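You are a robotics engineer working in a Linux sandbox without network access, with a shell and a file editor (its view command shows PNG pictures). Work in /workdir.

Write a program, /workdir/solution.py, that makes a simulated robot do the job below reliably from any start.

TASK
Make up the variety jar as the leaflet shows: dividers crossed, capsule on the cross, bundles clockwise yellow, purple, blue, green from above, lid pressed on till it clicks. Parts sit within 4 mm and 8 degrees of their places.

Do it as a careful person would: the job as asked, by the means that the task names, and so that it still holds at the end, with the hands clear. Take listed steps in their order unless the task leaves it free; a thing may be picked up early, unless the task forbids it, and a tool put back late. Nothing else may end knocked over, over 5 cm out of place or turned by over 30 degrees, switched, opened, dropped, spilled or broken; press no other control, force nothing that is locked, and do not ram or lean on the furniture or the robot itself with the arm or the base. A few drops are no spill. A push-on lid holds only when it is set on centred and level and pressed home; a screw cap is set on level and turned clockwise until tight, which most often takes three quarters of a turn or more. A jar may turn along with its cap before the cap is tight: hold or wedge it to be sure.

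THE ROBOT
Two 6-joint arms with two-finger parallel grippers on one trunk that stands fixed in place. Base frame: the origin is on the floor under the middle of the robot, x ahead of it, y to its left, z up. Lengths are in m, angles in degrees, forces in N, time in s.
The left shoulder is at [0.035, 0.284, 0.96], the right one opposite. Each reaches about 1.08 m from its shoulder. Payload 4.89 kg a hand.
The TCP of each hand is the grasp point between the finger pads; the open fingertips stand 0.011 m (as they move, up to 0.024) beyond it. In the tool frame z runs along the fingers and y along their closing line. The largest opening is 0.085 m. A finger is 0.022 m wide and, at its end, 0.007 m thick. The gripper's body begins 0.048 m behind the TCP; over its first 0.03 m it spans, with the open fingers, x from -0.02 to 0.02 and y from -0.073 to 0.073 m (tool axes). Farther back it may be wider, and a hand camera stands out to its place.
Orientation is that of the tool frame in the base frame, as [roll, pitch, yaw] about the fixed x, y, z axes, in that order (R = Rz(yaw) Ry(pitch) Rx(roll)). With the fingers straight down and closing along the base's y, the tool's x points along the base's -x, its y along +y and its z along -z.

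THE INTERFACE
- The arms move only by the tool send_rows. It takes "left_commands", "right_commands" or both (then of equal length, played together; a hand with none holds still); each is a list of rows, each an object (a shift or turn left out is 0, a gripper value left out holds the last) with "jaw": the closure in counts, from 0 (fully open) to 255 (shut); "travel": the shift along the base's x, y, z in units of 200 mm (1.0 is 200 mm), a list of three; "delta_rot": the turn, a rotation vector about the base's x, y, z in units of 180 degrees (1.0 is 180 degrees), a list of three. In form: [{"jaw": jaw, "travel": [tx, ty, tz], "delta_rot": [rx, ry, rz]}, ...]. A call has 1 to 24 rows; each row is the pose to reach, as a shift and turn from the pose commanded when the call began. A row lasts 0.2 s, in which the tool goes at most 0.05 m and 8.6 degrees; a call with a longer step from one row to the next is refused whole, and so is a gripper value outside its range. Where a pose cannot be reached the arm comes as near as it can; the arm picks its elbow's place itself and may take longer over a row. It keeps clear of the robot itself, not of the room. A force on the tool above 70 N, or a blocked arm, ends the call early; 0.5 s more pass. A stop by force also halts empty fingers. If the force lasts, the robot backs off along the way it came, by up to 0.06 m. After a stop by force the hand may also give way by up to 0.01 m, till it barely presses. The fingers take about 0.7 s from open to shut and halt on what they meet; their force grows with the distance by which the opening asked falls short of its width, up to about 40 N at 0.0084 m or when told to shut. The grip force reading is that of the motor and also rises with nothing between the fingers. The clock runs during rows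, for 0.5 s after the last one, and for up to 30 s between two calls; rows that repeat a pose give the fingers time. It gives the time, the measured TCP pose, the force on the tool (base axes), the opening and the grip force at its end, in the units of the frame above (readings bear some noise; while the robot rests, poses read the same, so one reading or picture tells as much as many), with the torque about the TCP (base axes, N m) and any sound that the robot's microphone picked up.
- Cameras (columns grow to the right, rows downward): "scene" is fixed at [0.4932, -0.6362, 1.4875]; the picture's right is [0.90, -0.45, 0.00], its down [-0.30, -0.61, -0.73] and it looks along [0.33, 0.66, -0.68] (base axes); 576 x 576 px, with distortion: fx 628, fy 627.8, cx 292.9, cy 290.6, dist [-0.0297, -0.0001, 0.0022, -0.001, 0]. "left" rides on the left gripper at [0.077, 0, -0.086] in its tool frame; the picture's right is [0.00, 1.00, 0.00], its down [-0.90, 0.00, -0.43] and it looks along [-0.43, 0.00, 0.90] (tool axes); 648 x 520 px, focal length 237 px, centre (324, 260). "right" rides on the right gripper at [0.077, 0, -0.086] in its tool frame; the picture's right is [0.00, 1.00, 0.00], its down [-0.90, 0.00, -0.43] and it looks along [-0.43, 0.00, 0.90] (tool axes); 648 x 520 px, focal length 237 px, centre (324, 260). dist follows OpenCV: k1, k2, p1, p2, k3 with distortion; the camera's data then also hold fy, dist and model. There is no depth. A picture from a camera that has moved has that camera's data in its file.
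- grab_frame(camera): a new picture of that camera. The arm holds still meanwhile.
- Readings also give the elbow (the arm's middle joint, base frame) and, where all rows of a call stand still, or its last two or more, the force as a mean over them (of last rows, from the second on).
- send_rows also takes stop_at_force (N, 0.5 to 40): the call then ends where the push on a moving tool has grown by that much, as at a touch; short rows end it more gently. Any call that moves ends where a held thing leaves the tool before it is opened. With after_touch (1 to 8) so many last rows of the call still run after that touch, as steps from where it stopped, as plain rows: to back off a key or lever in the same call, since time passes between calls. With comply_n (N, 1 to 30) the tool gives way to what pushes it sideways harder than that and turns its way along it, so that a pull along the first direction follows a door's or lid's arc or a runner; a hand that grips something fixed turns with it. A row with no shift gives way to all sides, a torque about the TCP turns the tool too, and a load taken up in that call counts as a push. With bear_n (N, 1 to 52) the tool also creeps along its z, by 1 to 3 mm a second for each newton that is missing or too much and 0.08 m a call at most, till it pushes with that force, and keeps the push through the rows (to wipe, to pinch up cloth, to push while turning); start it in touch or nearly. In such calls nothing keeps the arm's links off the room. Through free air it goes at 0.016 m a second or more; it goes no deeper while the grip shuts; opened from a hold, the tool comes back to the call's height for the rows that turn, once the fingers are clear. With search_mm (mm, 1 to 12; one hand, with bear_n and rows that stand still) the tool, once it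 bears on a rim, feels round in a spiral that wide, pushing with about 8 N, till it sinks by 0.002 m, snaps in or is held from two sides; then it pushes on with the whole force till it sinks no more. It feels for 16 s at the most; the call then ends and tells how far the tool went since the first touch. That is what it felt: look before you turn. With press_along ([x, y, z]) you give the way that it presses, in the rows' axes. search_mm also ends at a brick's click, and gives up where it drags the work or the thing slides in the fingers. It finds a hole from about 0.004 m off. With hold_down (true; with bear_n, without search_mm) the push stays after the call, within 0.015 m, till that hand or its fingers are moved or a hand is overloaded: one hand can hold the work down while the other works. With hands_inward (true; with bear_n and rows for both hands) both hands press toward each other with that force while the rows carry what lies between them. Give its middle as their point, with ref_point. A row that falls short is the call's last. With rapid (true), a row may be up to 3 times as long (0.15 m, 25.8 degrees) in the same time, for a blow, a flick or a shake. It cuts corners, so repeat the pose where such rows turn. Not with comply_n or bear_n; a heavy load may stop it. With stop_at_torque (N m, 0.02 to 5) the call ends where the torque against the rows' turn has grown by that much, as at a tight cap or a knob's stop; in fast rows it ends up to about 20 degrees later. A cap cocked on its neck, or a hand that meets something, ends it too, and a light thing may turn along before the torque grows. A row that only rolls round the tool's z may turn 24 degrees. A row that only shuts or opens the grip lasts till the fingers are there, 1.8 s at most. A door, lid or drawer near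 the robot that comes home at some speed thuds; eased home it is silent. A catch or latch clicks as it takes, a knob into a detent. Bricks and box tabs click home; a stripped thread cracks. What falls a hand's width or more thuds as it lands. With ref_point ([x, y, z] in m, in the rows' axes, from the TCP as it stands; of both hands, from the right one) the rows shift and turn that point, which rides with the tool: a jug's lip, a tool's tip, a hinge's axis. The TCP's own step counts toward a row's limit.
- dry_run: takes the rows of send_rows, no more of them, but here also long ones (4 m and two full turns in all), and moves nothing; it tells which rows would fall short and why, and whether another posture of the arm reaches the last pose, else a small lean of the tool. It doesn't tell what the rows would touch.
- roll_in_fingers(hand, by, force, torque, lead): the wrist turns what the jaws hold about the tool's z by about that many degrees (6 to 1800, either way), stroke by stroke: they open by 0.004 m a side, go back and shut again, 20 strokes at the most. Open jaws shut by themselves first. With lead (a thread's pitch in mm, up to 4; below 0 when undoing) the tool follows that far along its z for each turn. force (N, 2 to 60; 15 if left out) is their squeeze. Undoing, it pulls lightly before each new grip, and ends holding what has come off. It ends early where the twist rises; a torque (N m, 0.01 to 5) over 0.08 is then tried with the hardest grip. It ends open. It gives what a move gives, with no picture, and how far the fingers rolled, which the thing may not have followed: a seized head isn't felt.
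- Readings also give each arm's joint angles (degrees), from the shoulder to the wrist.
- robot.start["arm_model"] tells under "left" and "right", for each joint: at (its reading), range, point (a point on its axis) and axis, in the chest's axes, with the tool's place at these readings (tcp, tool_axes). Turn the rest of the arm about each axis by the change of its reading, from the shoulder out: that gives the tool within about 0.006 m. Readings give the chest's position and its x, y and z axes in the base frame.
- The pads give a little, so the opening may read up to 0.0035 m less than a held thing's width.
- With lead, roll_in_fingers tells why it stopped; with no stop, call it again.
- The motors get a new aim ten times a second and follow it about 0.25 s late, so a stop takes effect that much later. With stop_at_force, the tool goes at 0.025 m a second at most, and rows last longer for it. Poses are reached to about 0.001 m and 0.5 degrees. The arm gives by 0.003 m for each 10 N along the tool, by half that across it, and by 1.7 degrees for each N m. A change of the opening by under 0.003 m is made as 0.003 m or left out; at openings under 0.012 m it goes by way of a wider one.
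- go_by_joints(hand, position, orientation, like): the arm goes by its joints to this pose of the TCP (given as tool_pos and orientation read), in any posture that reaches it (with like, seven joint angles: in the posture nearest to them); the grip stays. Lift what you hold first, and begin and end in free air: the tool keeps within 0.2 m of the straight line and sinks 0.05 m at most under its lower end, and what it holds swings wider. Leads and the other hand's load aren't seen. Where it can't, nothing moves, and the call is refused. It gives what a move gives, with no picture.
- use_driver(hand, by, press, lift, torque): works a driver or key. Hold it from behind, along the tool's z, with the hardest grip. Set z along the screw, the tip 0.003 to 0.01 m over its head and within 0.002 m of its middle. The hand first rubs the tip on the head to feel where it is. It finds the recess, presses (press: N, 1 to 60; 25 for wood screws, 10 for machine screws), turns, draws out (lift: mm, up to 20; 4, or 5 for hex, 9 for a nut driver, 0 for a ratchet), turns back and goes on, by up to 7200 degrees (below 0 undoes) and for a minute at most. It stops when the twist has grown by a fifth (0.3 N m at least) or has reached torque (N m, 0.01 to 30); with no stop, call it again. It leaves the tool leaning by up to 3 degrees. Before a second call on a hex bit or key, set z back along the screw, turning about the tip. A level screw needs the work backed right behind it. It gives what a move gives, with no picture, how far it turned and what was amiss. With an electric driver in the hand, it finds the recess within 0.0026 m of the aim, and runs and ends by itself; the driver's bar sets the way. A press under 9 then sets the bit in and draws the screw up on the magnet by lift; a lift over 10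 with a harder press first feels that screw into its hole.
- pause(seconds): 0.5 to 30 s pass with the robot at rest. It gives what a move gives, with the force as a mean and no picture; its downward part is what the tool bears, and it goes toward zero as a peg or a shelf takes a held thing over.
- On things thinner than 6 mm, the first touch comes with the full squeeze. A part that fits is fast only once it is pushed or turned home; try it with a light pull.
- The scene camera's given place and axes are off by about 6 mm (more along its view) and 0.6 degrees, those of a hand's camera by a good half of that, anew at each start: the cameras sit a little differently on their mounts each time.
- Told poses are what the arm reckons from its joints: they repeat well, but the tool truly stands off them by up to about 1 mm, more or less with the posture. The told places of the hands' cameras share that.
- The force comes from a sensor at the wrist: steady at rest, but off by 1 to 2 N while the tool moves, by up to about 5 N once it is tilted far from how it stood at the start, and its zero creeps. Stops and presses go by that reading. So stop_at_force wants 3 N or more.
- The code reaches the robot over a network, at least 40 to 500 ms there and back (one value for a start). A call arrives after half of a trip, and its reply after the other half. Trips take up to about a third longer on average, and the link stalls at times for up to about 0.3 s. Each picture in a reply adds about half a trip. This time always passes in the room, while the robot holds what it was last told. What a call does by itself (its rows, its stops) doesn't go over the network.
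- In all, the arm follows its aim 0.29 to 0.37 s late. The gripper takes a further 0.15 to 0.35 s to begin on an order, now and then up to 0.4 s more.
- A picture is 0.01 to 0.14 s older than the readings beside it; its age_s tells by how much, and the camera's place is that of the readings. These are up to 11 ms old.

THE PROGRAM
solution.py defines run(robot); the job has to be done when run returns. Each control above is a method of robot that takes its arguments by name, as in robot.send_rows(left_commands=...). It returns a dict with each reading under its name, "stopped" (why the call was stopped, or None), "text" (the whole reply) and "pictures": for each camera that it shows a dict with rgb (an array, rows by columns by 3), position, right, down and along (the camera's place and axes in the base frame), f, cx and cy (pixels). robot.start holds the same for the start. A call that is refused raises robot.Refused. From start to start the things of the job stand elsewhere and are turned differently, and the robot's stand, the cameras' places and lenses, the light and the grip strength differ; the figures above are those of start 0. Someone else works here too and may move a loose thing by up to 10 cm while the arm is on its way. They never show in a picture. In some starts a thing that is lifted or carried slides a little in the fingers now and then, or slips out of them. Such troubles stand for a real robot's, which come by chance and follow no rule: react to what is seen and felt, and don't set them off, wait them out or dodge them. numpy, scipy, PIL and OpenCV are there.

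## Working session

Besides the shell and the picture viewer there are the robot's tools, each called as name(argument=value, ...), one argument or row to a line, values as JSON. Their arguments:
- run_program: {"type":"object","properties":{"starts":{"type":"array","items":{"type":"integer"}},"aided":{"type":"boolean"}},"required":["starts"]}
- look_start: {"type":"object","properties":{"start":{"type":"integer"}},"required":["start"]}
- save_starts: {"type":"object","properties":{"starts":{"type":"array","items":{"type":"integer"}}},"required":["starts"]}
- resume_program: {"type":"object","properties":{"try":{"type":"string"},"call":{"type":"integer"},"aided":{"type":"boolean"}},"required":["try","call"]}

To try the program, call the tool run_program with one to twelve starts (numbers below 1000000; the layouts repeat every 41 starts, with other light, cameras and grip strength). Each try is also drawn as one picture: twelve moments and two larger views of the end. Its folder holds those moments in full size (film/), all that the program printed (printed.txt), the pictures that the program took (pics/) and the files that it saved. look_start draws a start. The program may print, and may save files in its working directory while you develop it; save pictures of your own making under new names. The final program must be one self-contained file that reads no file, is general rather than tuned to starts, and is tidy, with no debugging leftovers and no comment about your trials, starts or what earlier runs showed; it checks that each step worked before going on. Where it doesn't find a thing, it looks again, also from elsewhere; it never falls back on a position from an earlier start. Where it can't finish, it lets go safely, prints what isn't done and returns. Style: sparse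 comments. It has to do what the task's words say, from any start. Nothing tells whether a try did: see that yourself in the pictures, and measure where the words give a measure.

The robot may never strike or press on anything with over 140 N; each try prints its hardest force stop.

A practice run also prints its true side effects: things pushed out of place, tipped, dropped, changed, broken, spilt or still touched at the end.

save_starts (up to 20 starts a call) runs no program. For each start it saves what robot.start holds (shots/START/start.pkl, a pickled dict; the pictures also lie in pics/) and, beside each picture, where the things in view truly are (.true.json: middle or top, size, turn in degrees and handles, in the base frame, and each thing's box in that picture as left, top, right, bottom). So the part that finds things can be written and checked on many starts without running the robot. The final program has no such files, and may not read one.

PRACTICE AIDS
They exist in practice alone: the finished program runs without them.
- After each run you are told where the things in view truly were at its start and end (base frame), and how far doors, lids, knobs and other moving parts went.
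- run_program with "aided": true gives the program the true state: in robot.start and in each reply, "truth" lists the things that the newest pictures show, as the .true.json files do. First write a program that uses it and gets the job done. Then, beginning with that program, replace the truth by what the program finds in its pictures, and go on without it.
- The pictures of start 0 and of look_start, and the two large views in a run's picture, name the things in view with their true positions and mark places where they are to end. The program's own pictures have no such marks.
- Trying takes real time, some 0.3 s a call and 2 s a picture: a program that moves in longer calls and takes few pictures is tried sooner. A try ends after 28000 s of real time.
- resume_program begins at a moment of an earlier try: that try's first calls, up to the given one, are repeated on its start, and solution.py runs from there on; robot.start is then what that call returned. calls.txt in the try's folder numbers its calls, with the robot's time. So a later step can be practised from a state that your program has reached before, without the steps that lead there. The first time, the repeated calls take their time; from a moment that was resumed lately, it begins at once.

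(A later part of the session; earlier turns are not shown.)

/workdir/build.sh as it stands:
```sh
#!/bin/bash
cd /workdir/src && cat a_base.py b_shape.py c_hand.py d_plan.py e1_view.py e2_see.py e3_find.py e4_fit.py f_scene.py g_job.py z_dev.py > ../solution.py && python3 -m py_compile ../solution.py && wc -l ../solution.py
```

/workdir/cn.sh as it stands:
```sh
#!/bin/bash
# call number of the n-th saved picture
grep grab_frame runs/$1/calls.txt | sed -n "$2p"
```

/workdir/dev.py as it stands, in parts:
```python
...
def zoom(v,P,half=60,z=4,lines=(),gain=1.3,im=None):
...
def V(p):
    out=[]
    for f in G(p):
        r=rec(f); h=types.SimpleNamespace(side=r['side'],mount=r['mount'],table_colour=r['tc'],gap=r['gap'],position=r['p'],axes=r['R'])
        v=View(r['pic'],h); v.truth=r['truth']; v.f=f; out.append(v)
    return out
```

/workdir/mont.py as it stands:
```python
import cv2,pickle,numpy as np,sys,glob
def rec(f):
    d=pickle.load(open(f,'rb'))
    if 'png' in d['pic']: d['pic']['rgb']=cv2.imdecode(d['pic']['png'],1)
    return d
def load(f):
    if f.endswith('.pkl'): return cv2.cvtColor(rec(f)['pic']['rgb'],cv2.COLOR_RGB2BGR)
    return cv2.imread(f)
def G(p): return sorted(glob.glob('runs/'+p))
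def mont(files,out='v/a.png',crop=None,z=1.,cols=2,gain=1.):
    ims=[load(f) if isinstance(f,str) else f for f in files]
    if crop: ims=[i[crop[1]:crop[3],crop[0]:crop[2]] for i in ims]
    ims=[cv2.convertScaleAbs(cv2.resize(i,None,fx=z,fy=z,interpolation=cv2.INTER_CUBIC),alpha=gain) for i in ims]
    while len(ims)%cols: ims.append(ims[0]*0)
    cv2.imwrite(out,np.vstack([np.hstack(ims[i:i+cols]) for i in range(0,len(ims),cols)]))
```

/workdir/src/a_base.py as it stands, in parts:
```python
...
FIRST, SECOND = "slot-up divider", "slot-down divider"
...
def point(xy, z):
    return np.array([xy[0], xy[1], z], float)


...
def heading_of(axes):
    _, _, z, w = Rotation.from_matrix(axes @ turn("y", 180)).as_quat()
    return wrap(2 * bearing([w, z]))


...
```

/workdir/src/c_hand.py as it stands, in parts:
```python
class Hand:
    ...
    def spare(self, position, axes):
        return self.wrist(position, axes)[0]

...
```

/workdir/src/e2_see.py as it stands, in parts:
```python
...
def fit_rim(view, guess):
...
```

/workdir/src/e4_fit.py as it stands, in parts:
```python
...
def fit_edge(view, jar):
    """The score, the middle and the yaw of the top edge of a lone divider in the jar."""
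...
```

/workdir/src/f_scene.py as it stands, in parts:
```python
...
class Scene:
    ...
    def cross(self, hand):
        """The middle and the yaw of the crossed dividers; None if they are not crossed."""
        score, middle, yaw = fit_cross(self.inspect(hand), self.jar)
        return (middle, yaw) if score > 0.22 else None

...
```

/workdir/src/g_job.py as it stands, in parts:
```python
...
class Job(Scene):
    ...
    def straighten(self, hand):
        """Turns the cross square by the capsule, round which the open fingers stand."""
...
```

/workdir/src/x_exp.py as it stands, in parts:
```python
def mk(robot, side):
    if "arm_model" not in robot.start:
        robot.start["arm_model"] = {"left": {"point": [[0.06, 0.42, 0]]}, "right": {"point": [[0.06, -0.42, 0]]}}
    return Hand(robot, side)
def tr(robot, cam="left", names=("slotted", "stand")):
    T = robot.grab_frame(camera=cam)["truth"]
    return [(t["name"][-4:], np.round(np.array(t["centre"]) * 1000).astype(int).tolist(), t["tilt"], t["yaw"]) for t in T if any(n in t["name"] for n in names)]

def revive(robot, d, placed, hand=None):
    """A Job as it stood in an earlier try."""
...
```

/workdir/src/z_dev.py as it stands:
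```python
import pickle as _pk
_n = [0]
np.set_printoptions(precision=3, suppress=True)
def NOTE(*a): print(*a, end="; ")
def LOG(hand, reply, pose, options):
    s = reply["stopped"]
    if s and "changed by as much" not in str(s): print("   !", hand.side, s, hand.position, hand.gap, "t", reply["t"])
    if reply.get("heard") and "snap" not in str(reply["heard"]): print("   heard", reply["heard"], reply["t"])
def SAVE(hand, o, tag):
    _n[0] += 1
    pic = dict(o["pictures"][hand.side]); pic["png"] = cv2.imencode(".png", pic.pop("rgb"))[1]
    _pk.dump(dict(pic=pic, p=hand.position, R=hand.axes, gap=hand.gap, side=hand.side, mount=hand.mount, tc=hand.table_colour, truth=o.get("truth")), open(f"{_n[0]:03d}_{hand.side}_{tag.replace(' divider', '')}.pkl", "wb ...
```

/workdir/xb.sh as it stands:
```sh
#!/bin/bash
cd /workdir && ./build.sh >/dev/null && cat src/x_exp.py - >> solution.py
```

```bash
cd /workdir && ls runs/033_start56/*.pkl | sed -n 36,39p; ./cn.sh 033_start56 38; ./xb.sh <<'EOF'
def run(robot):
    job = revive(robot, '033_start56', [FIRST, SECOND]); hand = job.hands[0]; job.out = [hand]
    print(hand.position, hand.gap)
    job.straighten(hand)
    print(job.cross(hand), tr(robot, "left", ("slotted", "caps")))
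EOF
awk '$1>=244 && $1<=258' runs/033_start56/calls.txt
```

```text
runs/033_start56/036_left_near_capsule.pkl
runs/033_start56/037_left_near_capsule.pkl
runs/033_start56/038_left_inside.pkl
runs/033_start56/039_right_inside.pkl
257 396.4 s grab_frame
244 380.3 s send_rows
245 381.7 s send_rows
246 382.8 s send_rows
247 383.9 s send_rows
248 385.2 s send_rows
249 386.3 s send_rows
250 387.4 s send_rows
251 387.6 s grab_frame
252 389.4 s send_rows
253 390.8 s send_rows
254 392.0 s send_rows
255 393.8 s send_rows
256 396.1 s send_rows
257 396.4 s grab_frame
258 402.8 s send_rows
```

resume_program(
  try="033_start56",
  call=254,
  aided=true,
)

```text
start 56: the program ran to its end; ended at 432 s after 20 calls; force stops 0; side effects: none; picture: runs/056_start56/film.png
truly, at the start (base frame, m): slotted divider middle [0.861, 0.347, 0.798], turned -107.0 degrees; slotted divider middle [0.918, 0.33, 0.798], turned -107.0 degrees; drying capsule middle [0.79, 0.291, 0.752], turned -118.0 degrees; small bundle middle [0.859, -0.254, 0.799], turned -108.0 degrees; small bundle middle [0.773, -0.159, 0.799], turned -96.0 degrees; small bundle middle [0.769, -0.249, 0.799], turned -84.0 degrees; small bundle middle [0.863, -0.164, 0.799], turned -72.0 degrees; knobbed copper lid middle [0.827, 0.658, 0.757], turned 15.0 degrees; bundle tray middle [0.816, -0.207, 0.748], turned -93.0 degrees; variety jar middle [0.775, 0.13, 0.817], turned -90.0 degrees
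truly, at the end (base frame, m): slotted divider middle [0.774, 0.13, 0.8], turned -91.0 degrees; slotted divider middle [0.774, 0.13, 0.8], turned 179.0 degrees; drying capsule middle [0.775, 0.13, 0.854], turned -89.0 degrees; small bundle middle [0.859, -0.254, 0.799], turned -108.0 degrees; small bundle middle [0.773, -0.159, 0.799], turned -96.0 degrees; small bundle middle [0.769, -0.249, 0.799], turned -84.0 degrees; small bundle middle [0.863, -0.164, 0.799], turned -72.0 degrees; knobbed copper lid middle [0.827, 0.658, 0.757], turned 15.0 degrees; variety jar middle [0.775, 0.129, 0.817], turned -90.0 degrees; leaflet middle [1.087, 0.068, 0.873], turned -88.0 degrees; divider stand middle [0.884, 0.34, 0.755], turned -107.0 degrees; bundle tray middle [0.816, -0.207, 0.748], turned -93.0 degrees
[0.774 0.13  0.881] 0.0275
straighten -5.0; straighten -3.0; (array([0.774, 0.13 ]), np.float64(-1.0)) [('ider', [774, 130, 800], 0, -91.0), ('ider', [774, 130, 800], 180, 179.0), ('sule', [775, 130, 854], 0, -89.0)]
```

```bash
cd /workdir && ./build.sh && grep -l "left the tool\|slipped" runs/*/printed.txt | while read f; do echo "== $f"; grep -A2 "left the tool" $f | grep -v "^--" | cut -c1-170 | sed 's/stopped in row/row/; s/: the held thing left the tool; the commanded pose is now the measured one//' | grep "row\|slipped"; done; ls -d runs/0[123]* | wc -l; for d in runs/*; do [ $(ls $d/*.pkl 2>/dev/null | wc -l) -gt 55 ] && echo $d; done | wc -l
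```

```text
1331 ../solution.py
== runs/017_start0/printed.txt
sec l -68.0 0 0 0;    ! left row 3 (left hand) [0.8616 0.2817 0.8985] 0.0 t 100.2
== runs/017_start3/printed.txt
lid l 0 0 0 0;    ! left row 4 (left hand) [0.904  0.3866 0.9598] 0.0 t 338.5
== runs/017_start7/printed.txt
fir l -81.0 0 0 90;    ! left row 15 (left hand) [0.6996 0.0593 1.0117] 0.0 t 75.8
== runs/020_start10/printed.txt
fir l -88.0 0 0 90;    ! left row 3 (left hand) [0.8389 0.2292 0.8979] 0.0 t 73.0
== runs/020_start8/printed.txt
   ! left row 1 (left hand) [0.7749 0.079  1.0111] 0.0 t 116.9
== runs/021_start1/printed.txt
   ! left row 3 (left hand) [0.716 0.23  0.903] 0.0 t 84.0
slot-up divider: it slipped out of the fingers
   ! left row 3 (left hand) [0.722 0.231 0.903] 0.0 t 108.6
slot-up divider: it slipped out of the fingers
== runs/022_start1/printed.txt
   ! left row 1 (left hand) [0.716 0.23  0.884] 0.0 t 86.4
<run_path>.Trouble: the arm was stopped: row 1 (left hand)
== runs/024_start9/printed.txt
   ! left row 3 (left hand) [0.956 0.164 0.892] 0.0 t 262.1
slot-down divider: it slipped out of the fingers
== runs/027_start7/printed.txt
mesh 3; peck 0 ahead 0.0 slide 1 sunk 10.3;    ! left row 6 (left hand) [0.914 0.298 
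lid: it slipped out of the fingers
== runs/027_start9/printed.txt
   ! left row 3 (left hand) [0.956 0.164 0.892] 0.0 t 161.1
slot-down divider: it slipped out of the fingers
== runs/028_start11/printed.txt
   ! right row 3 (right hand) [ 0.88  -0.037  0.815] 0.0 t 228.1
Stopped (the arm was stopped: row 3 (right hand)). Not done: capsule, purple, blue, g
== runs/029_start11/printed.txt
[ -1.2   0.7 -11.9] 0.2 0.0 [-0.5  0.2 -0.4] row 4 (right hand) osition: [-0.0001, -0
<run_path>.Trouble: the arm was stopped: row 4 (right hand)
== runs/033_start19/printed.txt
   ! left row 3 (left hand) [0.878 0.355 0.894] 0.0 t 139.1
slot-down divider: it slipped out of the fingers
== runs/033_start56/printed.txt
mesh 12; peck -4 [0. 0.] slide 2 sunk 10.3;    ! left row 7 (left hand) [0.817 0.565 
lid: it slipped out of the fingers
== runs/037_start45/printed.txt
mesh 4; peck 0 [0. 0.] slide 0 sunk 9.6;    ! left row 12 (left hand) [0.819 0.278 0.
lid: it slipped out of the fingers
79
43
```

run_program(
  starts=[53,54,55,57,58,59,60,82,83,84,85,86],
  aided=true,
)

```text
start 53: the program ran to its end; ended at 531 s after 244 calls; force stops 0; side effects: none; picture: runs/057_start53/film.png
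truly, at the start (base frame, m): slotted divider middle [0.8, 0.306, 0.798], turned -109.0 degrees; slotted divider middle [0.857, 0.287, 0.798], turned -109.0 degrees; drying capsule middle [0.625, -0.041, 0.752], turned 65.0 degrees; small bundle middle [0.931, -0.342, 0.799], turned -102.0 degrees; small bundle middle [0.837, -0.257, 0.799], turned -90.0 degrees; small bundle middle [0.841, -0.347, 0.799], turned -78.0 degrees; small bundle middle [0.927, -0.252, 0.799], turned -66.0 degrees; knobbed copper lid middle [0.871, 0.468, 0.757], turned 141.0 degrees; variety jar middle [0.775, 0.03, 0.817], turned -90.0 degrees; divider stand middle [0.829, 0.297, 0.755], turned -109.0 degrees; leaflet middle [1.05, 0.105, 0.873], turned -97.0 degrees
truly, at the end (base frame, m): slotted divider middle [0.776, 0.03, 0.8], turned -90.0 degrees; slotted divider middle [0.776, 0.03, 0.8], turned 180.0 degrees; small bundle middle [0.755, 0.052, 0.805], turned -98.0 degrees; small bundle middle [0.755, 0.007, 0.805], turned -90.0 degrees; small bundle middle [0.799, 0.008, 0.805], turned -78.0 degrees; knobbed copper lid middle [0.776, 0.03, 0.894], turned 141.0 degrees
mesh 4; peck 0 [0. 0.] slide 2 sunk 11.2; 1.4; lid [0. 0.] 12 0.3;

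start 54: the program ran to its end; ended at 478 s after 245 calls; force stops 0; side effects: none; picture: runs/057_start54/film.png
truly, at the start (base frame, m): slotted divider middle [0.652, 0.091, 0.798], turned -83.0 degrees; slotted divider middle [0.711, 0.098, 0.798], turned -83.0 degrees; drying capsule middle [0.904, -0.182, 0.752], turned -94.0 degrees; small bundle middle [0.83, -0.452, 0.799], turned -99.0 degrees; small bundle middle [0.732, -0.372, 0.799], turned -87.0 degrees; small bundle middle [0.741, -0.461, 0.799], turned -75.0 degrees; small bundle middle [0.821, -0.363, 0.799], turned -63.0 degrees; knobbed copper lid middle [0.944, 0.347, 0.757], turned -96.0 degrees; divider stand middle [0.681, 0.094, 0.755], turned -83.0 degrees; variety jar middle [0.775, -0.07, 0.817], turned -90.0 degrees; bundle tray middle [0.781, -0.412, 0.748], turned -84.0 degrees
truly, at the end (base frame, m): slotted divider middle [0.778, -0.068, 0.8], turned 90.0 degrees; slotted divider middle [0.778, -0.068, 0.8], turned 0.0 degrees; small bundle middle [0.756, -0.045, 0.805], turned -103.0 degrees; small bundle middle [0.755, -0.091, 0.805], turned -86.0 degrees; small bundle middle [0.799, -0.093, 0.805], turned -81.0 degrees; small bundle middle [0.8, -0.047, 0.805], turned -62.0 degrees; knobbed copper lid middle [0.776, -0.069, 0.894], turned -97.0 degrees
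mesh 5; peck 0 [0. 0.] slide 1 sunk 10.3; 0.9; lid [0. 0.] 12 -0.2;

start 55: the program ran to its end; ended at 558 s after 245 calls; force stops 0; side effects: none; picture: runs/057_start55/film.png
truly, at the start (base frame, m): slotted divider middle [0.825, 0.218, 0.798], turned -114.0 degrees; slotted divider middle [0.88, 0.194, 0.798], turned -114.0 degrees; drying capsule middle [0.735, 0.057, 0.752], turned 149.0 degrees; small bundle middle [0.796, -0.379, 0.799], turned -119.0 degrees; small bundle middle [0.731, -0.27, 0.799], turned -107.0 degrees; small bundle middle [0.709, -0.357, 0.799], turned -95.0 degrees; small bundle middle [0.818, -0.292, 0.799], turned -83.0 degrees; knobbed copper lid middle [0.804, 0.395, 0.757], turned -125.0 degrees; divider stand middle [0.852, 0.206, 0.755], turned -114.0 degrees; variety jar middle [0.825, -0.02, 0.817], turned -90.0 degrees; bundle tray middle [0.764, -0.325, 0.748], turned -104.0 degrees
truly, at the end (base frame, m): slotted divider middle [0.826, -0.02, 0.8], turned -93.0 degrees; slotted divider middle [0.826, -0.02, 0.8], turned 178.0 degrees; small bundle middle [0.804, 0.003, 0.805], turned -125.0 degrees; small bundle middle [0.803, -0.043, 0.805], turned -105.0 degrees; small bundle middle [0.848, -0.043, 0.805], turned -94.0 degrees; knobbed copper lid middle [0.825, -0.02, 0.894], turned -125.0 degrees
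mesh 5; peck 0 [0. 0.] slide 1 sunk 10.3; 1.5; lid [0. 0.] 12 0.4;

start 57: the program ran to its end; ended at 494 s after 244 calls; force stops 0; side effects: none; picture: runs/057_start57/film.png
truly, at the start (base frame, m): slotted divider middle [0.719, 0.214, 0.798], turned -68.0 degrees; slotted divider middle [0.775, 0.236, 0.798], turned -68.0 degrees; drying capsule middle [0.711, 0.066, 0.752], turned 142.0 degrees; small bundle middle [0.829, -0.332, 0.799], turned -102.0 degrees; small bundle middle [0.735, -0.247, 0.799], turned -90.0 degrees; small bundle middle [0.739, -0.337, 0.799], turned -78.0 degrees; small bundle middle [0.825, -0.243, 0.799], turned -66.0 degrees; knobbed copper lid middle [0.775, 0.549, 0.757], turned -171.0 degrees; divider stand middle [0.747, 0.225, 0.755], turned -68.0 degrees; bundle tray middle [0.782, -0.29, 0.748], turned -87.0 degrees; variety jar middle [0.825, 0.08, 0.817], turned -90.0 degrees
truly, at the end (base frame, m): slotted divider middle [0.825, 0.079, 0.8], turned 89.0 degrees; slotted divider middle [0.825, 0.079, 0.8], turned -1.0 degrees; small bundle middle [0.804, 0.1, 0.805], turned -87.0 degrees; small bundle middle [0.802, 0.057, 0.805], turned -90.0 degrees; small bundle middle [0.847, 0.056, 0.805], turned -50.0 degrees; knobbed copper lid middle [0.825, 0.079, 0.894], turned -171.0 degrees
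mesh 4; peck 0 [0. 0.] slide 2 sunk 10.5; 1.2; lid [0. 0.] 12 0.0;

start 58: the program ran to its end; ended at 608 s after 266 calls; force stops 0; side effects: none; picture: runs/057_start58/film.png
truly, at the start (base frame, m): slotted divider middle [0.778, 0.075, 0.798], turned -92.0 degrees; slotted divider middle [0.837, 0.073, 0.798], turned -92.0 degrees; drying capsule middle [0.787, 0.348, 0.752], turned -66.0 degrees; small bundle middle [0.842, -0.439, 0.799], turned -102.0 degrees; small bundle middle [0.748, -0.354, 0.799], turned -90.0 degrees; small bundle middle [0.752, -0.444, 0.799], turned -78.0 degrees; small bundle middle [0.838, -0.349, 0.799], turned -66.0 degrees; knobbed copper lid middle [0.674, 0.243, 0.757], turned 177.0 degrees; bundle tray middle [0.795, -0.396, 0.748], turned -87.0 degrees; variety jar middle [0.775, -0.07, 0.817], turned -90.0 degrees; divider stand middle [0.807, 0.074, 0.755], turned -92.0 degrees
truly, at the end (base frame, m): slotted divider middle [0.775, -0.07, 0.8], turned -89.0 degrees; slotted divider middle [0.776, -0.071, 0.8], turned -179.0 degrees; small bundle middle [0.752, -0.049, 0.805], turned -100.0 degrees; small bundle middle [0.753, -0.093, 0.805], turned -90.0 degrees; small bundle middle [0.798, -0.093, 0.805], turned -79.0 degrees; knobbed copper lid middle [0.774, -0.071, 0.894], turned 177.0 degrees
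mesh 4;    ! left stopped in row 8 (left hand): the held thing left the tool; the commanded pose is now the measured one [0.783 0.225 0.96 ] 0.0 t 220.8
   heard thud 220.8
capsule: it slipped out of the fingers
peck 0 [0. 0.] slide 0 sunk 9.3; 1.3; lid [0. 0.] 12 0.2;

start 59: the program ran to its end; ended at 596 s after 288 calls; force stops 0; side effects: none; picture: runs/057_start59/film.png
truly, at the start (base frame, m): slotted divider middle [0.832, 0.222, 0.798], turned -52.0 degrees; slotted divider middle [0.879, 0.258, 0.798], turned -52.0 degrees; drying capsule middle [0.689, 0.141, 0.752], turned 50.0 degrees; small bundle middle [0.869, -0.319, 0.799], turned -105.0 degrees; small bundle middle [0.778, -0.23, 0.799], turned -93.0 degrees; small bundle middle [0.779, -0.32, 0.799], turned -81.0 degrees; small bundle middle [0.868, -0.229, 0.799], turned -69.0 degrees; knobbed copper lid middle [0.903, 0.538, 0.757], turned -112.0 degrees; variety jar middle [0.825, 0.08, 0.817], turned -90.0 degrees
truly, at the end (base frame, m): slotted divider middle [0.898, 0.539, 0.794], turned 85.0 degrees; slotted divider middle [0.899, 0.539, 0.794], turned -5.0 degrees; small bundle middle [0.879, 0.563, 0.799], turned -87.0 degrees; small bundle middle [0.875, 0.519, 0.799], turned -99.0 degrees; small bundle middle [0.919, 0.516, 0.799], turned -50.0 degrees; knobbed copper lid middle [0.898, 0.54, 0.888], turned -117.0 degrees
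mesh 3; peck 0 [0. 0.] slide 2 sunk 10.8; 1.4; lid: the arm fell short
   heard thud 501.6
lid: the jar's rim does not show
lid: the jar's rim does not show
lid: the jar's rim does not show
lid: the jar's rim does not show
lid: the jar's rim does not show
lid: the jar's rim does not show
lid: the jar's rim does not show
Stopped (too many attempts). Not done: lid

start 60: the program ran to its end; ended at 482 s after 208 calls; force stops 0; side effects: none; picture: runs/057_start60/film.png
truly, at the start (base frame, m): slotted divider middle [0.832, 0.372, 0.798], turned -111.0 degrees; slotted divider middle [0.888, 0.351, 0.798], turned -111.0 degrees; drying capsule middle [0.914, 0.074, 0.752], turned 32.0 degrees; small bundle middle [0.935, -0.319, 0.799], turned -73.0 degrees; small bundle middle [0.811, -0.291, 0.799], turned -61.0 degrees; small bundle middle [0.859, -0.367, 0.799], turned -49.0 degrees; small bundle middle [0.887, -0.243, 0.799], turned -37.0 degrees; knobbed copper lid middle [0.694, 0.284, 0.757], turned 155.0 degrees; divider stand middle [0.86, 0.361, 0.755], turned -111.0 degrees; variety jar middle [0.825, 0.08, 0.817], turned -90.0 degrees
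truly, at the end (base frame, m): slotted divider middle [0.827, 0.373, 0.798], turned -110.0 degrees; slotted divider middle [0.825, 0.087, 0.8], turned 179.0 degrees; drying capsule middle [0.914, 0.074, 0.752], turned 32.0 degrees; small bundle middle [0.935, -0.319, 0.799], turned -73.0 degrees; small bundle middle [0.811, -0.291, 0.799], turned -61.0 degrees; small bundle middle [0.859, -0.367, 0.799], turned -49.0 degrees; small bundle middle [0.887, -0.243, 0.799], turned -37.0 degrees; knobbed copper lid middle [0.694, 0.284, 0.757], turned 155.0 degrees
   ! left stopped in row 3 (left hand): the held thing left the tool; the commanded pose is now the measured one [0.83  0.373 0.903] 0.0 t 96.2
slot-up divider: it slipped out of the fingers
mesh 1; slot-down divider: it was not found
slot-down divider: it was not found
slot-down divider: it was not found
slot-down divider: it was not found
slot-down divider: it was not found
slot-down divider: it was not found
slot-down divider: it was not found
Stopped (too many attempts). Not done: slot-down divider, capsule, purple, blue, green, yellow, lid

start 82: the program ran to its end; ended at 530 s after 265 calls; force stops 0; side effects: none; picture: runs/057_start82/film.png
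truly, at the start (base frame, m): slotted divider middle [0.807, 0.26, 0.798], turned -68.0 degrees; slotted divider middle [0.862, 0.282, 0.798], turned -68.0 degrees; drying capsule middle [0.799, -0.052, 0.752], turned 126.0 degrees; small bundle middle [0.85, -0.297, 0.799], turned -73.0 degrees; small bundle middle [0.726, -0.267, 0.799], turned -61.0 degrees; small bundle middle [0.773, -0.344, 0.799], turned -49.0 degrees; small bundle middle [0.803, -0.22, 0.799], turned -37.0 degrees; knobbed copper lid middle [0.754, 0.448, 0.757], turned 8.0 degrees; bundle tray middle [0.788, -0.282, 0.748], turned -58.0 degrees; variety jar middle [0.775, 0.03, 0.817], turned -90.0 degrees; divider stand middle [0.835, 0.271, 0.755], turned -68.0 degrees
truly, at the end (base frame, m): slotted divider middle [0.777, 0.03, 0.8], turned 91.0 degrees; slotted divider middle [0.777, 0.03, 0.8], turned 0.0 degrees; small bundle middle [0.754, 0.052, 0.805], turned -81.0 degrees; small bundle middle [0.754, 0.008, 0.805], turned -55.0 degrees; small bundle middle [0.799, 0.008, 0.805], turned -59.0 degrees; knobbed copper lid middle [0.776, 0.03, 0.894], turned 9.0 degrees
mesh 4; right 110 20 0 -0.0075 0.018; peck 0 [0. 0.] slide 2 sunk 11.0; 1.5; lid [0. 0.] 12 -0.3;

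start 83: the program ran to its end; ended at 534 s after 242 calls; force stops 0; side effects: none; picture: runs/057_start83/film.png
truly, at the start (base frame, m): slotted divider middle [0.718, 0.231, 0.798], turned -83.0 degrees; slotted divider middle [0.777, 0.238, 0.798], turned -83.0 degrees; drying capsule middle [0.903, 0.146, 0.752], turned 129.0 degrees; small bundle middle [0.906, -0.332, 0.799], turned -100.0 degrees; small bundle middle [0.808, -0.25, 0.799], turned -88.0 degrees; small bundle middle [0.816, -0.34, 0.799], turned -76.0 degrees; small bundle middle [0.898, -0.243, 0.799], turned -64.0 degrees; knobbed copper lid middle [0.766, 0.54, 0.757], turned -173.0 degrees; divider stand middle [0.747, 0.234, 0.755], turned -83.0 degrees; variety jar middle [0.775, 0.08, 0.817], turned -90.0 degrees; bundle tray middle [0.857, -0.291, 0.748], turned -85.0 degrees
truly, at the end (base frame, m): slotted divider middle [0.776, 0.08, 0.8], turned 90.0 degrees; slotted divider middle [0.776, 0.081, 0.8], turned 0.0 degrees; small bundle middle [0.754, 0.102, 0.805], turned -75.0 degrees; small bundle middle [0.754, 0.058, 0.805], turned -86.0 degrees; small bundle middle [0.799, 0.06, 0.805], turned -83.0 degrees; small bundle middle [0.799, 0.102, 0.805], turned -34.0 degrees; knobbed copper lid middle [0.775, 0.08, 0.894], turned -171.0 degrees
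mesh 5; peck 0 [0. 0.] slide 2 sunk 11.1; 5.4; lid [0. 0.] 12 4.2;

start 84: the program ran to its end; ended at 509 s after 265 calls; force stops 0; side effects: none; picture: runs/057_start84/film.png
truly, at the start (base frame, m): slotted divider middle [0.825, 0.289, 0.798], turned -114.0 degrees; slotted divider middle [0.88, 0.265, 0.798], turned -114.0 degrees; drying capsule middle [0.907, 0.021, 0.752], turned 67.0 degrees; small bundle middle [0.838, -0.222, 0.799], turned -79.0 degrees; small bundle middle [0.718, -0.181, 0.799], turned -67.0 degrees; small bundle middle [0.758, -0.262, 0.799], turned -55.0 degrees; small bundle middle [0.798, -0.141, 0.799], turned -43.0 degrees; knobbed copper lid middle [0.686, 0.18, 0.757], turned 73.0 degrees; bundle tray middle [0.778, -0.201, 0.748], turned -64.0 degrees; variety jar middle [0.775, 0.03, 0.817], turned -90.0 degrees; divider stand middle [0.852, 0.277, 0.755], turned -114.0 degrees
truly, at the end (base frame, m): slotted divider middle [0.776, 0.03, 0.8], turned -90.0 degrees; slotted divider middle [0.776, 0.03, 0.8], turned -180.0 degrees; small bundle middle [0.753, 0.053, 0.805], turned -79.0 degrees; small bundle middle [0.753, 0.008, 0.805], turned -66.0 degrees; small bundle middle [0.798, 0.008, 0.805], turned -59.0 degrees; knobbed copper lid middle [0.775, 0.029, 0.894], turned 73.0 degrees
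mesh 4; capsule: it has moved
capsule: it is not where it was
peck 0 [0. 0.] slide 2 sunk 11.1; 1.5; lid [0. 0.] 12 0.4;

start 85: the program ran to its end; ended at 494 s after 244 calls; force stops 0; side effects: none; picture: runs/057_start85/film.png
truly, at the start (base frame, m): slotted divider middle [0.69, 0.347, 0.798], turned -120.0 degrees; slotted divider middle [0.742, 0.317, 0.798], turned -120.0 degrees; drying capsule middle [0.922, -0.037, 0.752], turned -6.0 degrees; small bundle middle [0.932, -0.347, 0.799], turned -95.0 degrees; small bundle middle [0.828, -0.273, 0.799], turned -83.0 degrees; small bundle middle [0.843, -0.362, 0.799], turned -71.0 degrees; small bundle middle [0.917, -0.258, 0.799], turned -59.0 degrees; knobbed copper lid middle [0.914, 0.413, 0.757], turned 89.0 degrees; variety jar middle [0.775, 0.03, 0.817], turned -90.0 degrees; divider stand middle [0.716, 0.332, 0.755], turned -120.0 degrees
truly, at the end (base frame, m): slotted divider middle [0.777, 0.029, 0.8], turned -91.0 degrees; slotted divider middle [0.777, 0.029, 0.8], turned -180.0 degrees; drying capsule middle [0.778, 0.029, 0.854], turned 0.0 degrees; small bundle middle [0.755, 0.051, 0.805], turned -99.0 degrees; small bundle middle [0.755, 0.006, 0.805], turned -73.0 degrees; small bundle middle [0.799, 0.009, 0.805], turned -74.0 degrees; knobbed copper lid middle [0.776, 0.029, 0.894], turned 89.0 degrees
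mesh 5; peck 0 [0. 0.] slide 1 sunk 10.6; 1.4; lid [0. 0.] 12 0.1;

start 86: the program ran to its end; ended at 491 s after 245 calls; force stops 0; side effects: none; picture: runs/057_start86/film.png
truly, at the start (base frame, m): slotted divider middle [0.794, 0.17, 0.798], turned -72.0 degrees; slotted divider middle [0.851, 0.189, 0.798], turned -72.0 degrees; drying capsule middle [0.676, -0.069, 0.752], turned 3.0 degrees; small bundle middle [0.949, -0.352, 0.799], turned -112.0 degrees; small bundle middle [0.871, -0.252, 0.799], turned -100.0 degrees; small bundle middle [0.859, -0.341, 0.799], turned -88.0 degrees; small bundle middle [0.96, -0.263, 0.799], turned -76.0 degrees; knobbed copper lid middle [0.864, 0.528, 0.757], turned 128.0 degrees; variety jar middle [0.775, 0.03, 0.817], turned -90.0 degrees
truly, at the end (base frame, m): slotted divider middle [0.775, 0.03, 0.8], turned 90.0 degrees; slotted divider middle [0.775, 0.031, 0.8], turned 0.0 degrees; small bundle middle [0.753, 0.052, 0.805], turned -112.0 degrees; small bundle middle [0.753, 0.008, 0.805], turned -103.0 degrees; small bundle middle [0.798, 0.008, 0.805], turned -88.0 degrees; small bundle middle [0.797, 0.052, 0.805], turned -36.0 degrees; knobbed copper lid middle [0.775, 0.03, 0.894], turned 128.0 degrees
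mesh 4; peck 0 [0. 0.] slide 1 sunk 10.5; 1.0; lid [0. 0.] 12 -0.2;
```

```bash
cd /workdir && grep -n "4[789][0-9]\.[0-9] s\|50[0-3]\.[0-9] s" runs/057_start59/calls.txt | tail -16 | cut -d: -f2 | tr '\n' ';'; python3 - <<'EOF'
from dev import *
for v in V('057_start60/*inside*')[:4]:
    jar=fit_rim(v,np.array([0.825,0.08])); print(v.f,fit_edge(v,jar),jar)
v=V('057_start60/*inside*')[1]
cv2.imwrite('v/a.png',zoom(v,point(jar,0.85),110,3))
EOF
```

```text
225 476.7 s send_rows;226 476.9 s grab_frame;227 479.2 s send_rows;228 480.9 s send_rows;229 481.1 s grab_frame;230 482.7 s send_rows;231 487.1 s send_rows;232 488.2 s send_rows;233 488.4 s grab_frame;234 489.6 s send_rows;235 492.2 s send_rows;236 493.6 s send_rows;237 495.5 s send_rows;238 499.9 s send_rows;239 501.6 s send_rows;240 502.8 s send_rows;runs/057_start60/017_left_inside.pkl (np.float32(0.6651493), array([0.8 , 0.11]), 90) [0.82 0.08]
runs/057_start60/022_left_inside.pkl (np.float32(0.6530352), array([0.8 , 0.05]), 90) [0.82 0.08]
runs/057_start60/028_left_inside.pkl (np.float32(0.6921267), array([0.8 , 0.07]), 90) [0.82 0.08]
runs/057_start60/036_right_inside.pkl (np.float32(0.14210638), array([0.82, 0.09]), 0) [0.82 0.08]
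```

View /workdir/v/a.png

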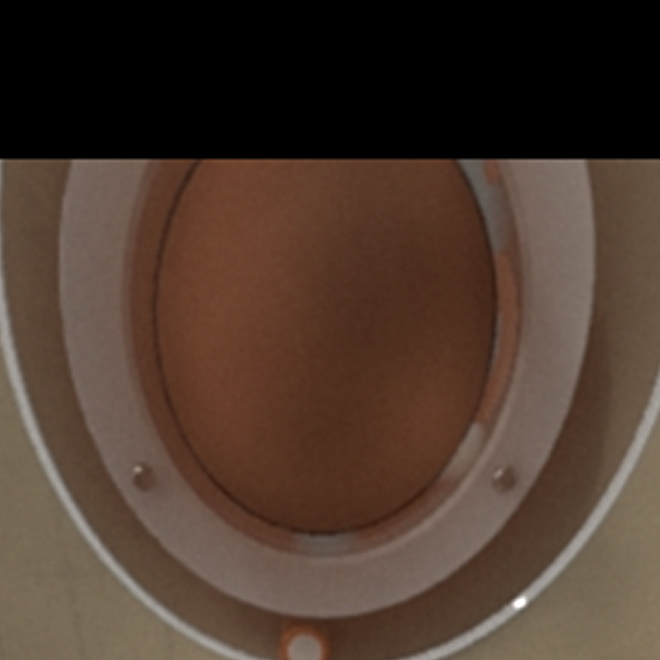

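```bash
cd /workdir && ./xb.sh <<'EOF'
def run(robot):
    hand = mk(robot, "left"); print(hand.position, hand.spare(hand.position, hand.axes), np.degrees(np.arccos(-hand.axes[2, 2])), heading_of(hand.axes))
    r = robot.send_rows(left_commands=[{"travel": [0, 0, -0.0132 / 0.2]}, {"travel": [0, 0, -0.0264 / 0.2]}], stop_at_force=12)
    print(r["stopped"], r.get("heard"), r["left_tool_pos"], r["left_force"], r["text"][:400])
EOF
```

```text
(no output)
```

resume_program(
  try="057_start59",
  call=235,
  aided=true,
)

```text
start 59: the program ran to its end; ended at 494 s after 1 calls; force stops 0; side effects: gj lid is still touched; picture: runs/058_start59/film.png
truly, at the start (base frame, m): slotted divider middle [0.832, 0.222, 0.798], turned -52.0 degrees; slotted divider middle [0.879, 0.258, 0.798], turned -52.0 degrees; drying capsule middle [0.689, 0.141, 0.752], turned 50.0 degrees; small bundle middle [0.869, -0.319, 0.799], turned -105.0 degrees; small bundle middle [0.778, -0.23, 0.799], turned -93.0 degrees; small bundle middle [0.779, -0.32, 0.799], turned -81.0 degrees; small bundle middle [0.868, -0.229, 0.799], turned -69.0 degrees; knobbed copper lid middle [0.903, 0.538, 0.757], turned -112.0 degrees; variety jar middle [0.825, 0.08, 0.817], turned -90.0 degrees
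truly, at the end (base frame, m): slotted divider middle [0.827, 0.078, 0.8], turned 90.0 degrees; slotted divider middle [0.827, 0.078, 0.8], turned 0.0 degrees; drying capsule middle [0.828, 0.078, 0.854], turned 90.0 degrees; small bundle middle [0.805, 0.1, 0.805], turned -82.0 degrees; small bundle middle [0.805, 0.056, 0.805], turned -94.0 degrees; small bundle middle [0.849, 0.057, 0.805], turned -45.0 degrees; small bundle middle [0.849, 0.1, 0.805], turned -39.0 degrees; knobbed copper lid middle [0.826, 0.079, 0.896], turned -112.0 degrees; variety jar middle [0.826, 0.079, 0.817], turned -90.0 degrees; divider stand middle [0.85, 0.235, 0.755], turned -52.0 degrees; leaflet middle [1.119, 0.062, 0.873], turned -100.0 degrees; bundle tray middle [0.824, -0.275, 0.748], turned -90.0 degrees
[0.826 0.079 0.918] 0.06133567166245146 0.1414213203376504 -0.10008726650690392
stopped in row 2 (left hand): the force on the tool changed by as much as was asked; the commanded pose now lies on the row's line, as far along as the tool got None [0.8265, 0.079, 0.917] [-0.2, 0.3, -0.6] t: 493.6
left_tool_pos: [0.8265, 0.079, 0.917]
left_orientation: [179.9, -0.1, 179.9]
left_force: [-0.2, 0.3, -0.6]
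left_moment: [-0.01, -0.03, -0.01]
left_finger_gap: 0.0257
left_grasp_force: 22.0
left_joint angles: [14.8, 53.2, 0.0, 44.9, 98.0, 90.0, 14.7]
left_elbow: [0.387, 0.3261, 1.214]
right_tool_pos: [0.4501, -0.4797, 1.1002]
right_orientation: [179.9, -0.2, 180.0]
right_force: [-0.4, 0.6,
```

```bash
cd /workdir && ./xb.sh <<'EOF'
def run(robot):
    r = robot.send_rows(left_commands=[{"travel": [0, 0, -0.0127 / 0.2]}, {"travel": [0, 0, -0.0254 / 0.2]}], stop_at_force=22)
    print(r["stopped"], r.get("heard"), r["left_tool_pos"], r["left_force"], r["left_finger_gap"], r["left_grasp_force"], r["text"][:200], r["text"][-300:])
EOF
```

```text
(no output)
```

resume_program(
  try="057_start59",
  call=236,
  aided=true,
)

```text
start 59: the program ran to its end; ended at 496 s after 1 calls; force stops 0; side effects: gj lid is still touched; picture: runs/059_start59/film.png
truly, at the start (base frame, m): slotted divider middle [0.832, 0.222, 0.798], turned -52.0 degrees; slotted divider middle [0.879, 0.258, 0.798], turned -52.0 degrees; drying capsule middle [0.689, 0.141, 0.752], turned 50.0 degrees; small bundle middle [0.869, -0.319, 0.799], turned -105.0 degrees; small bundle middle [0.778, -0.23, 0.799], turned -93.0 degrees; small bundle middle [0.779, -0.32, 0.799], turned -81.0 degrees; small bundle middle [0.868, -0.229, 0.799], turned -69.0 degrees; knobbed copper lid middle [0.903, 0.538, 0.757], turned -112.0 degrees; variety jar middle [0.825, 0.08, 0.817], turned -90.0 degrees
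truly, at the end (base frame, m): slotted divider middle [0.827, 0.078, 0.8], turned 90.0 degrees; slotted divider middle [0.827, 0.078, 0.8], turned 0.0 degrees; small bundle middle [0.805, 0.1, 0.805], turned -82.0 degrees; small bundle middle [0.806, 0.056, 0.805], turned -94.0 degrees; small bundle middle [0.85, 0.056, 0.805], turned -45.0 degrees; small bundle middle [0.849, 0.099, 0.805], turned -39.0 degrees; knobbed copper lid middle [0.826, 0.079, 0.894], turned -113.0 degrees; variety jar middle [0.826, 0.079, 0.817], turned -90.0 degrees; divider stand middle [0.85, 0.235, 0.755], turned -52.0 degrees; leaflet middle [1.119, 0.062, 0.873], turned -100.0 degrees; bundle tray middle [0.824, -0.275, 0.748], turned -90.0 degrees
None snap [0.8272, 0.079, 0.9023] [-0.7, 2.0, 17.1] 0.0251 21.9 t: 495.5
left_tool_pos: [0.8272, 0.079, 0.9023]
left_orientation: [-180.0, 0.3, 179.9]
left_force: [-0.7, 2.0, 17.1]
left_moment: [0.04, 0.04, 0.01]
left_finger_gap: 0.0251
left_grasp_force: 21.9
left orce: 0.1
right_joint angles: [-28.6, -16.3, 0.0, 110.0, 93.5, 90.0, -28.6]
right_elbow: [-0.0409, -0.357, 1.368]
left joints allow a turn about the tool's z of: [190.0, -160.0]
chest position: [-0.0005, 0.0001, 0.96]
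chest axes: [[1.0, 0.0, 0.0005], [0.0, 1.0, 0.0], [-0.0005, 0.0, 1.0]]
heard: snap
```

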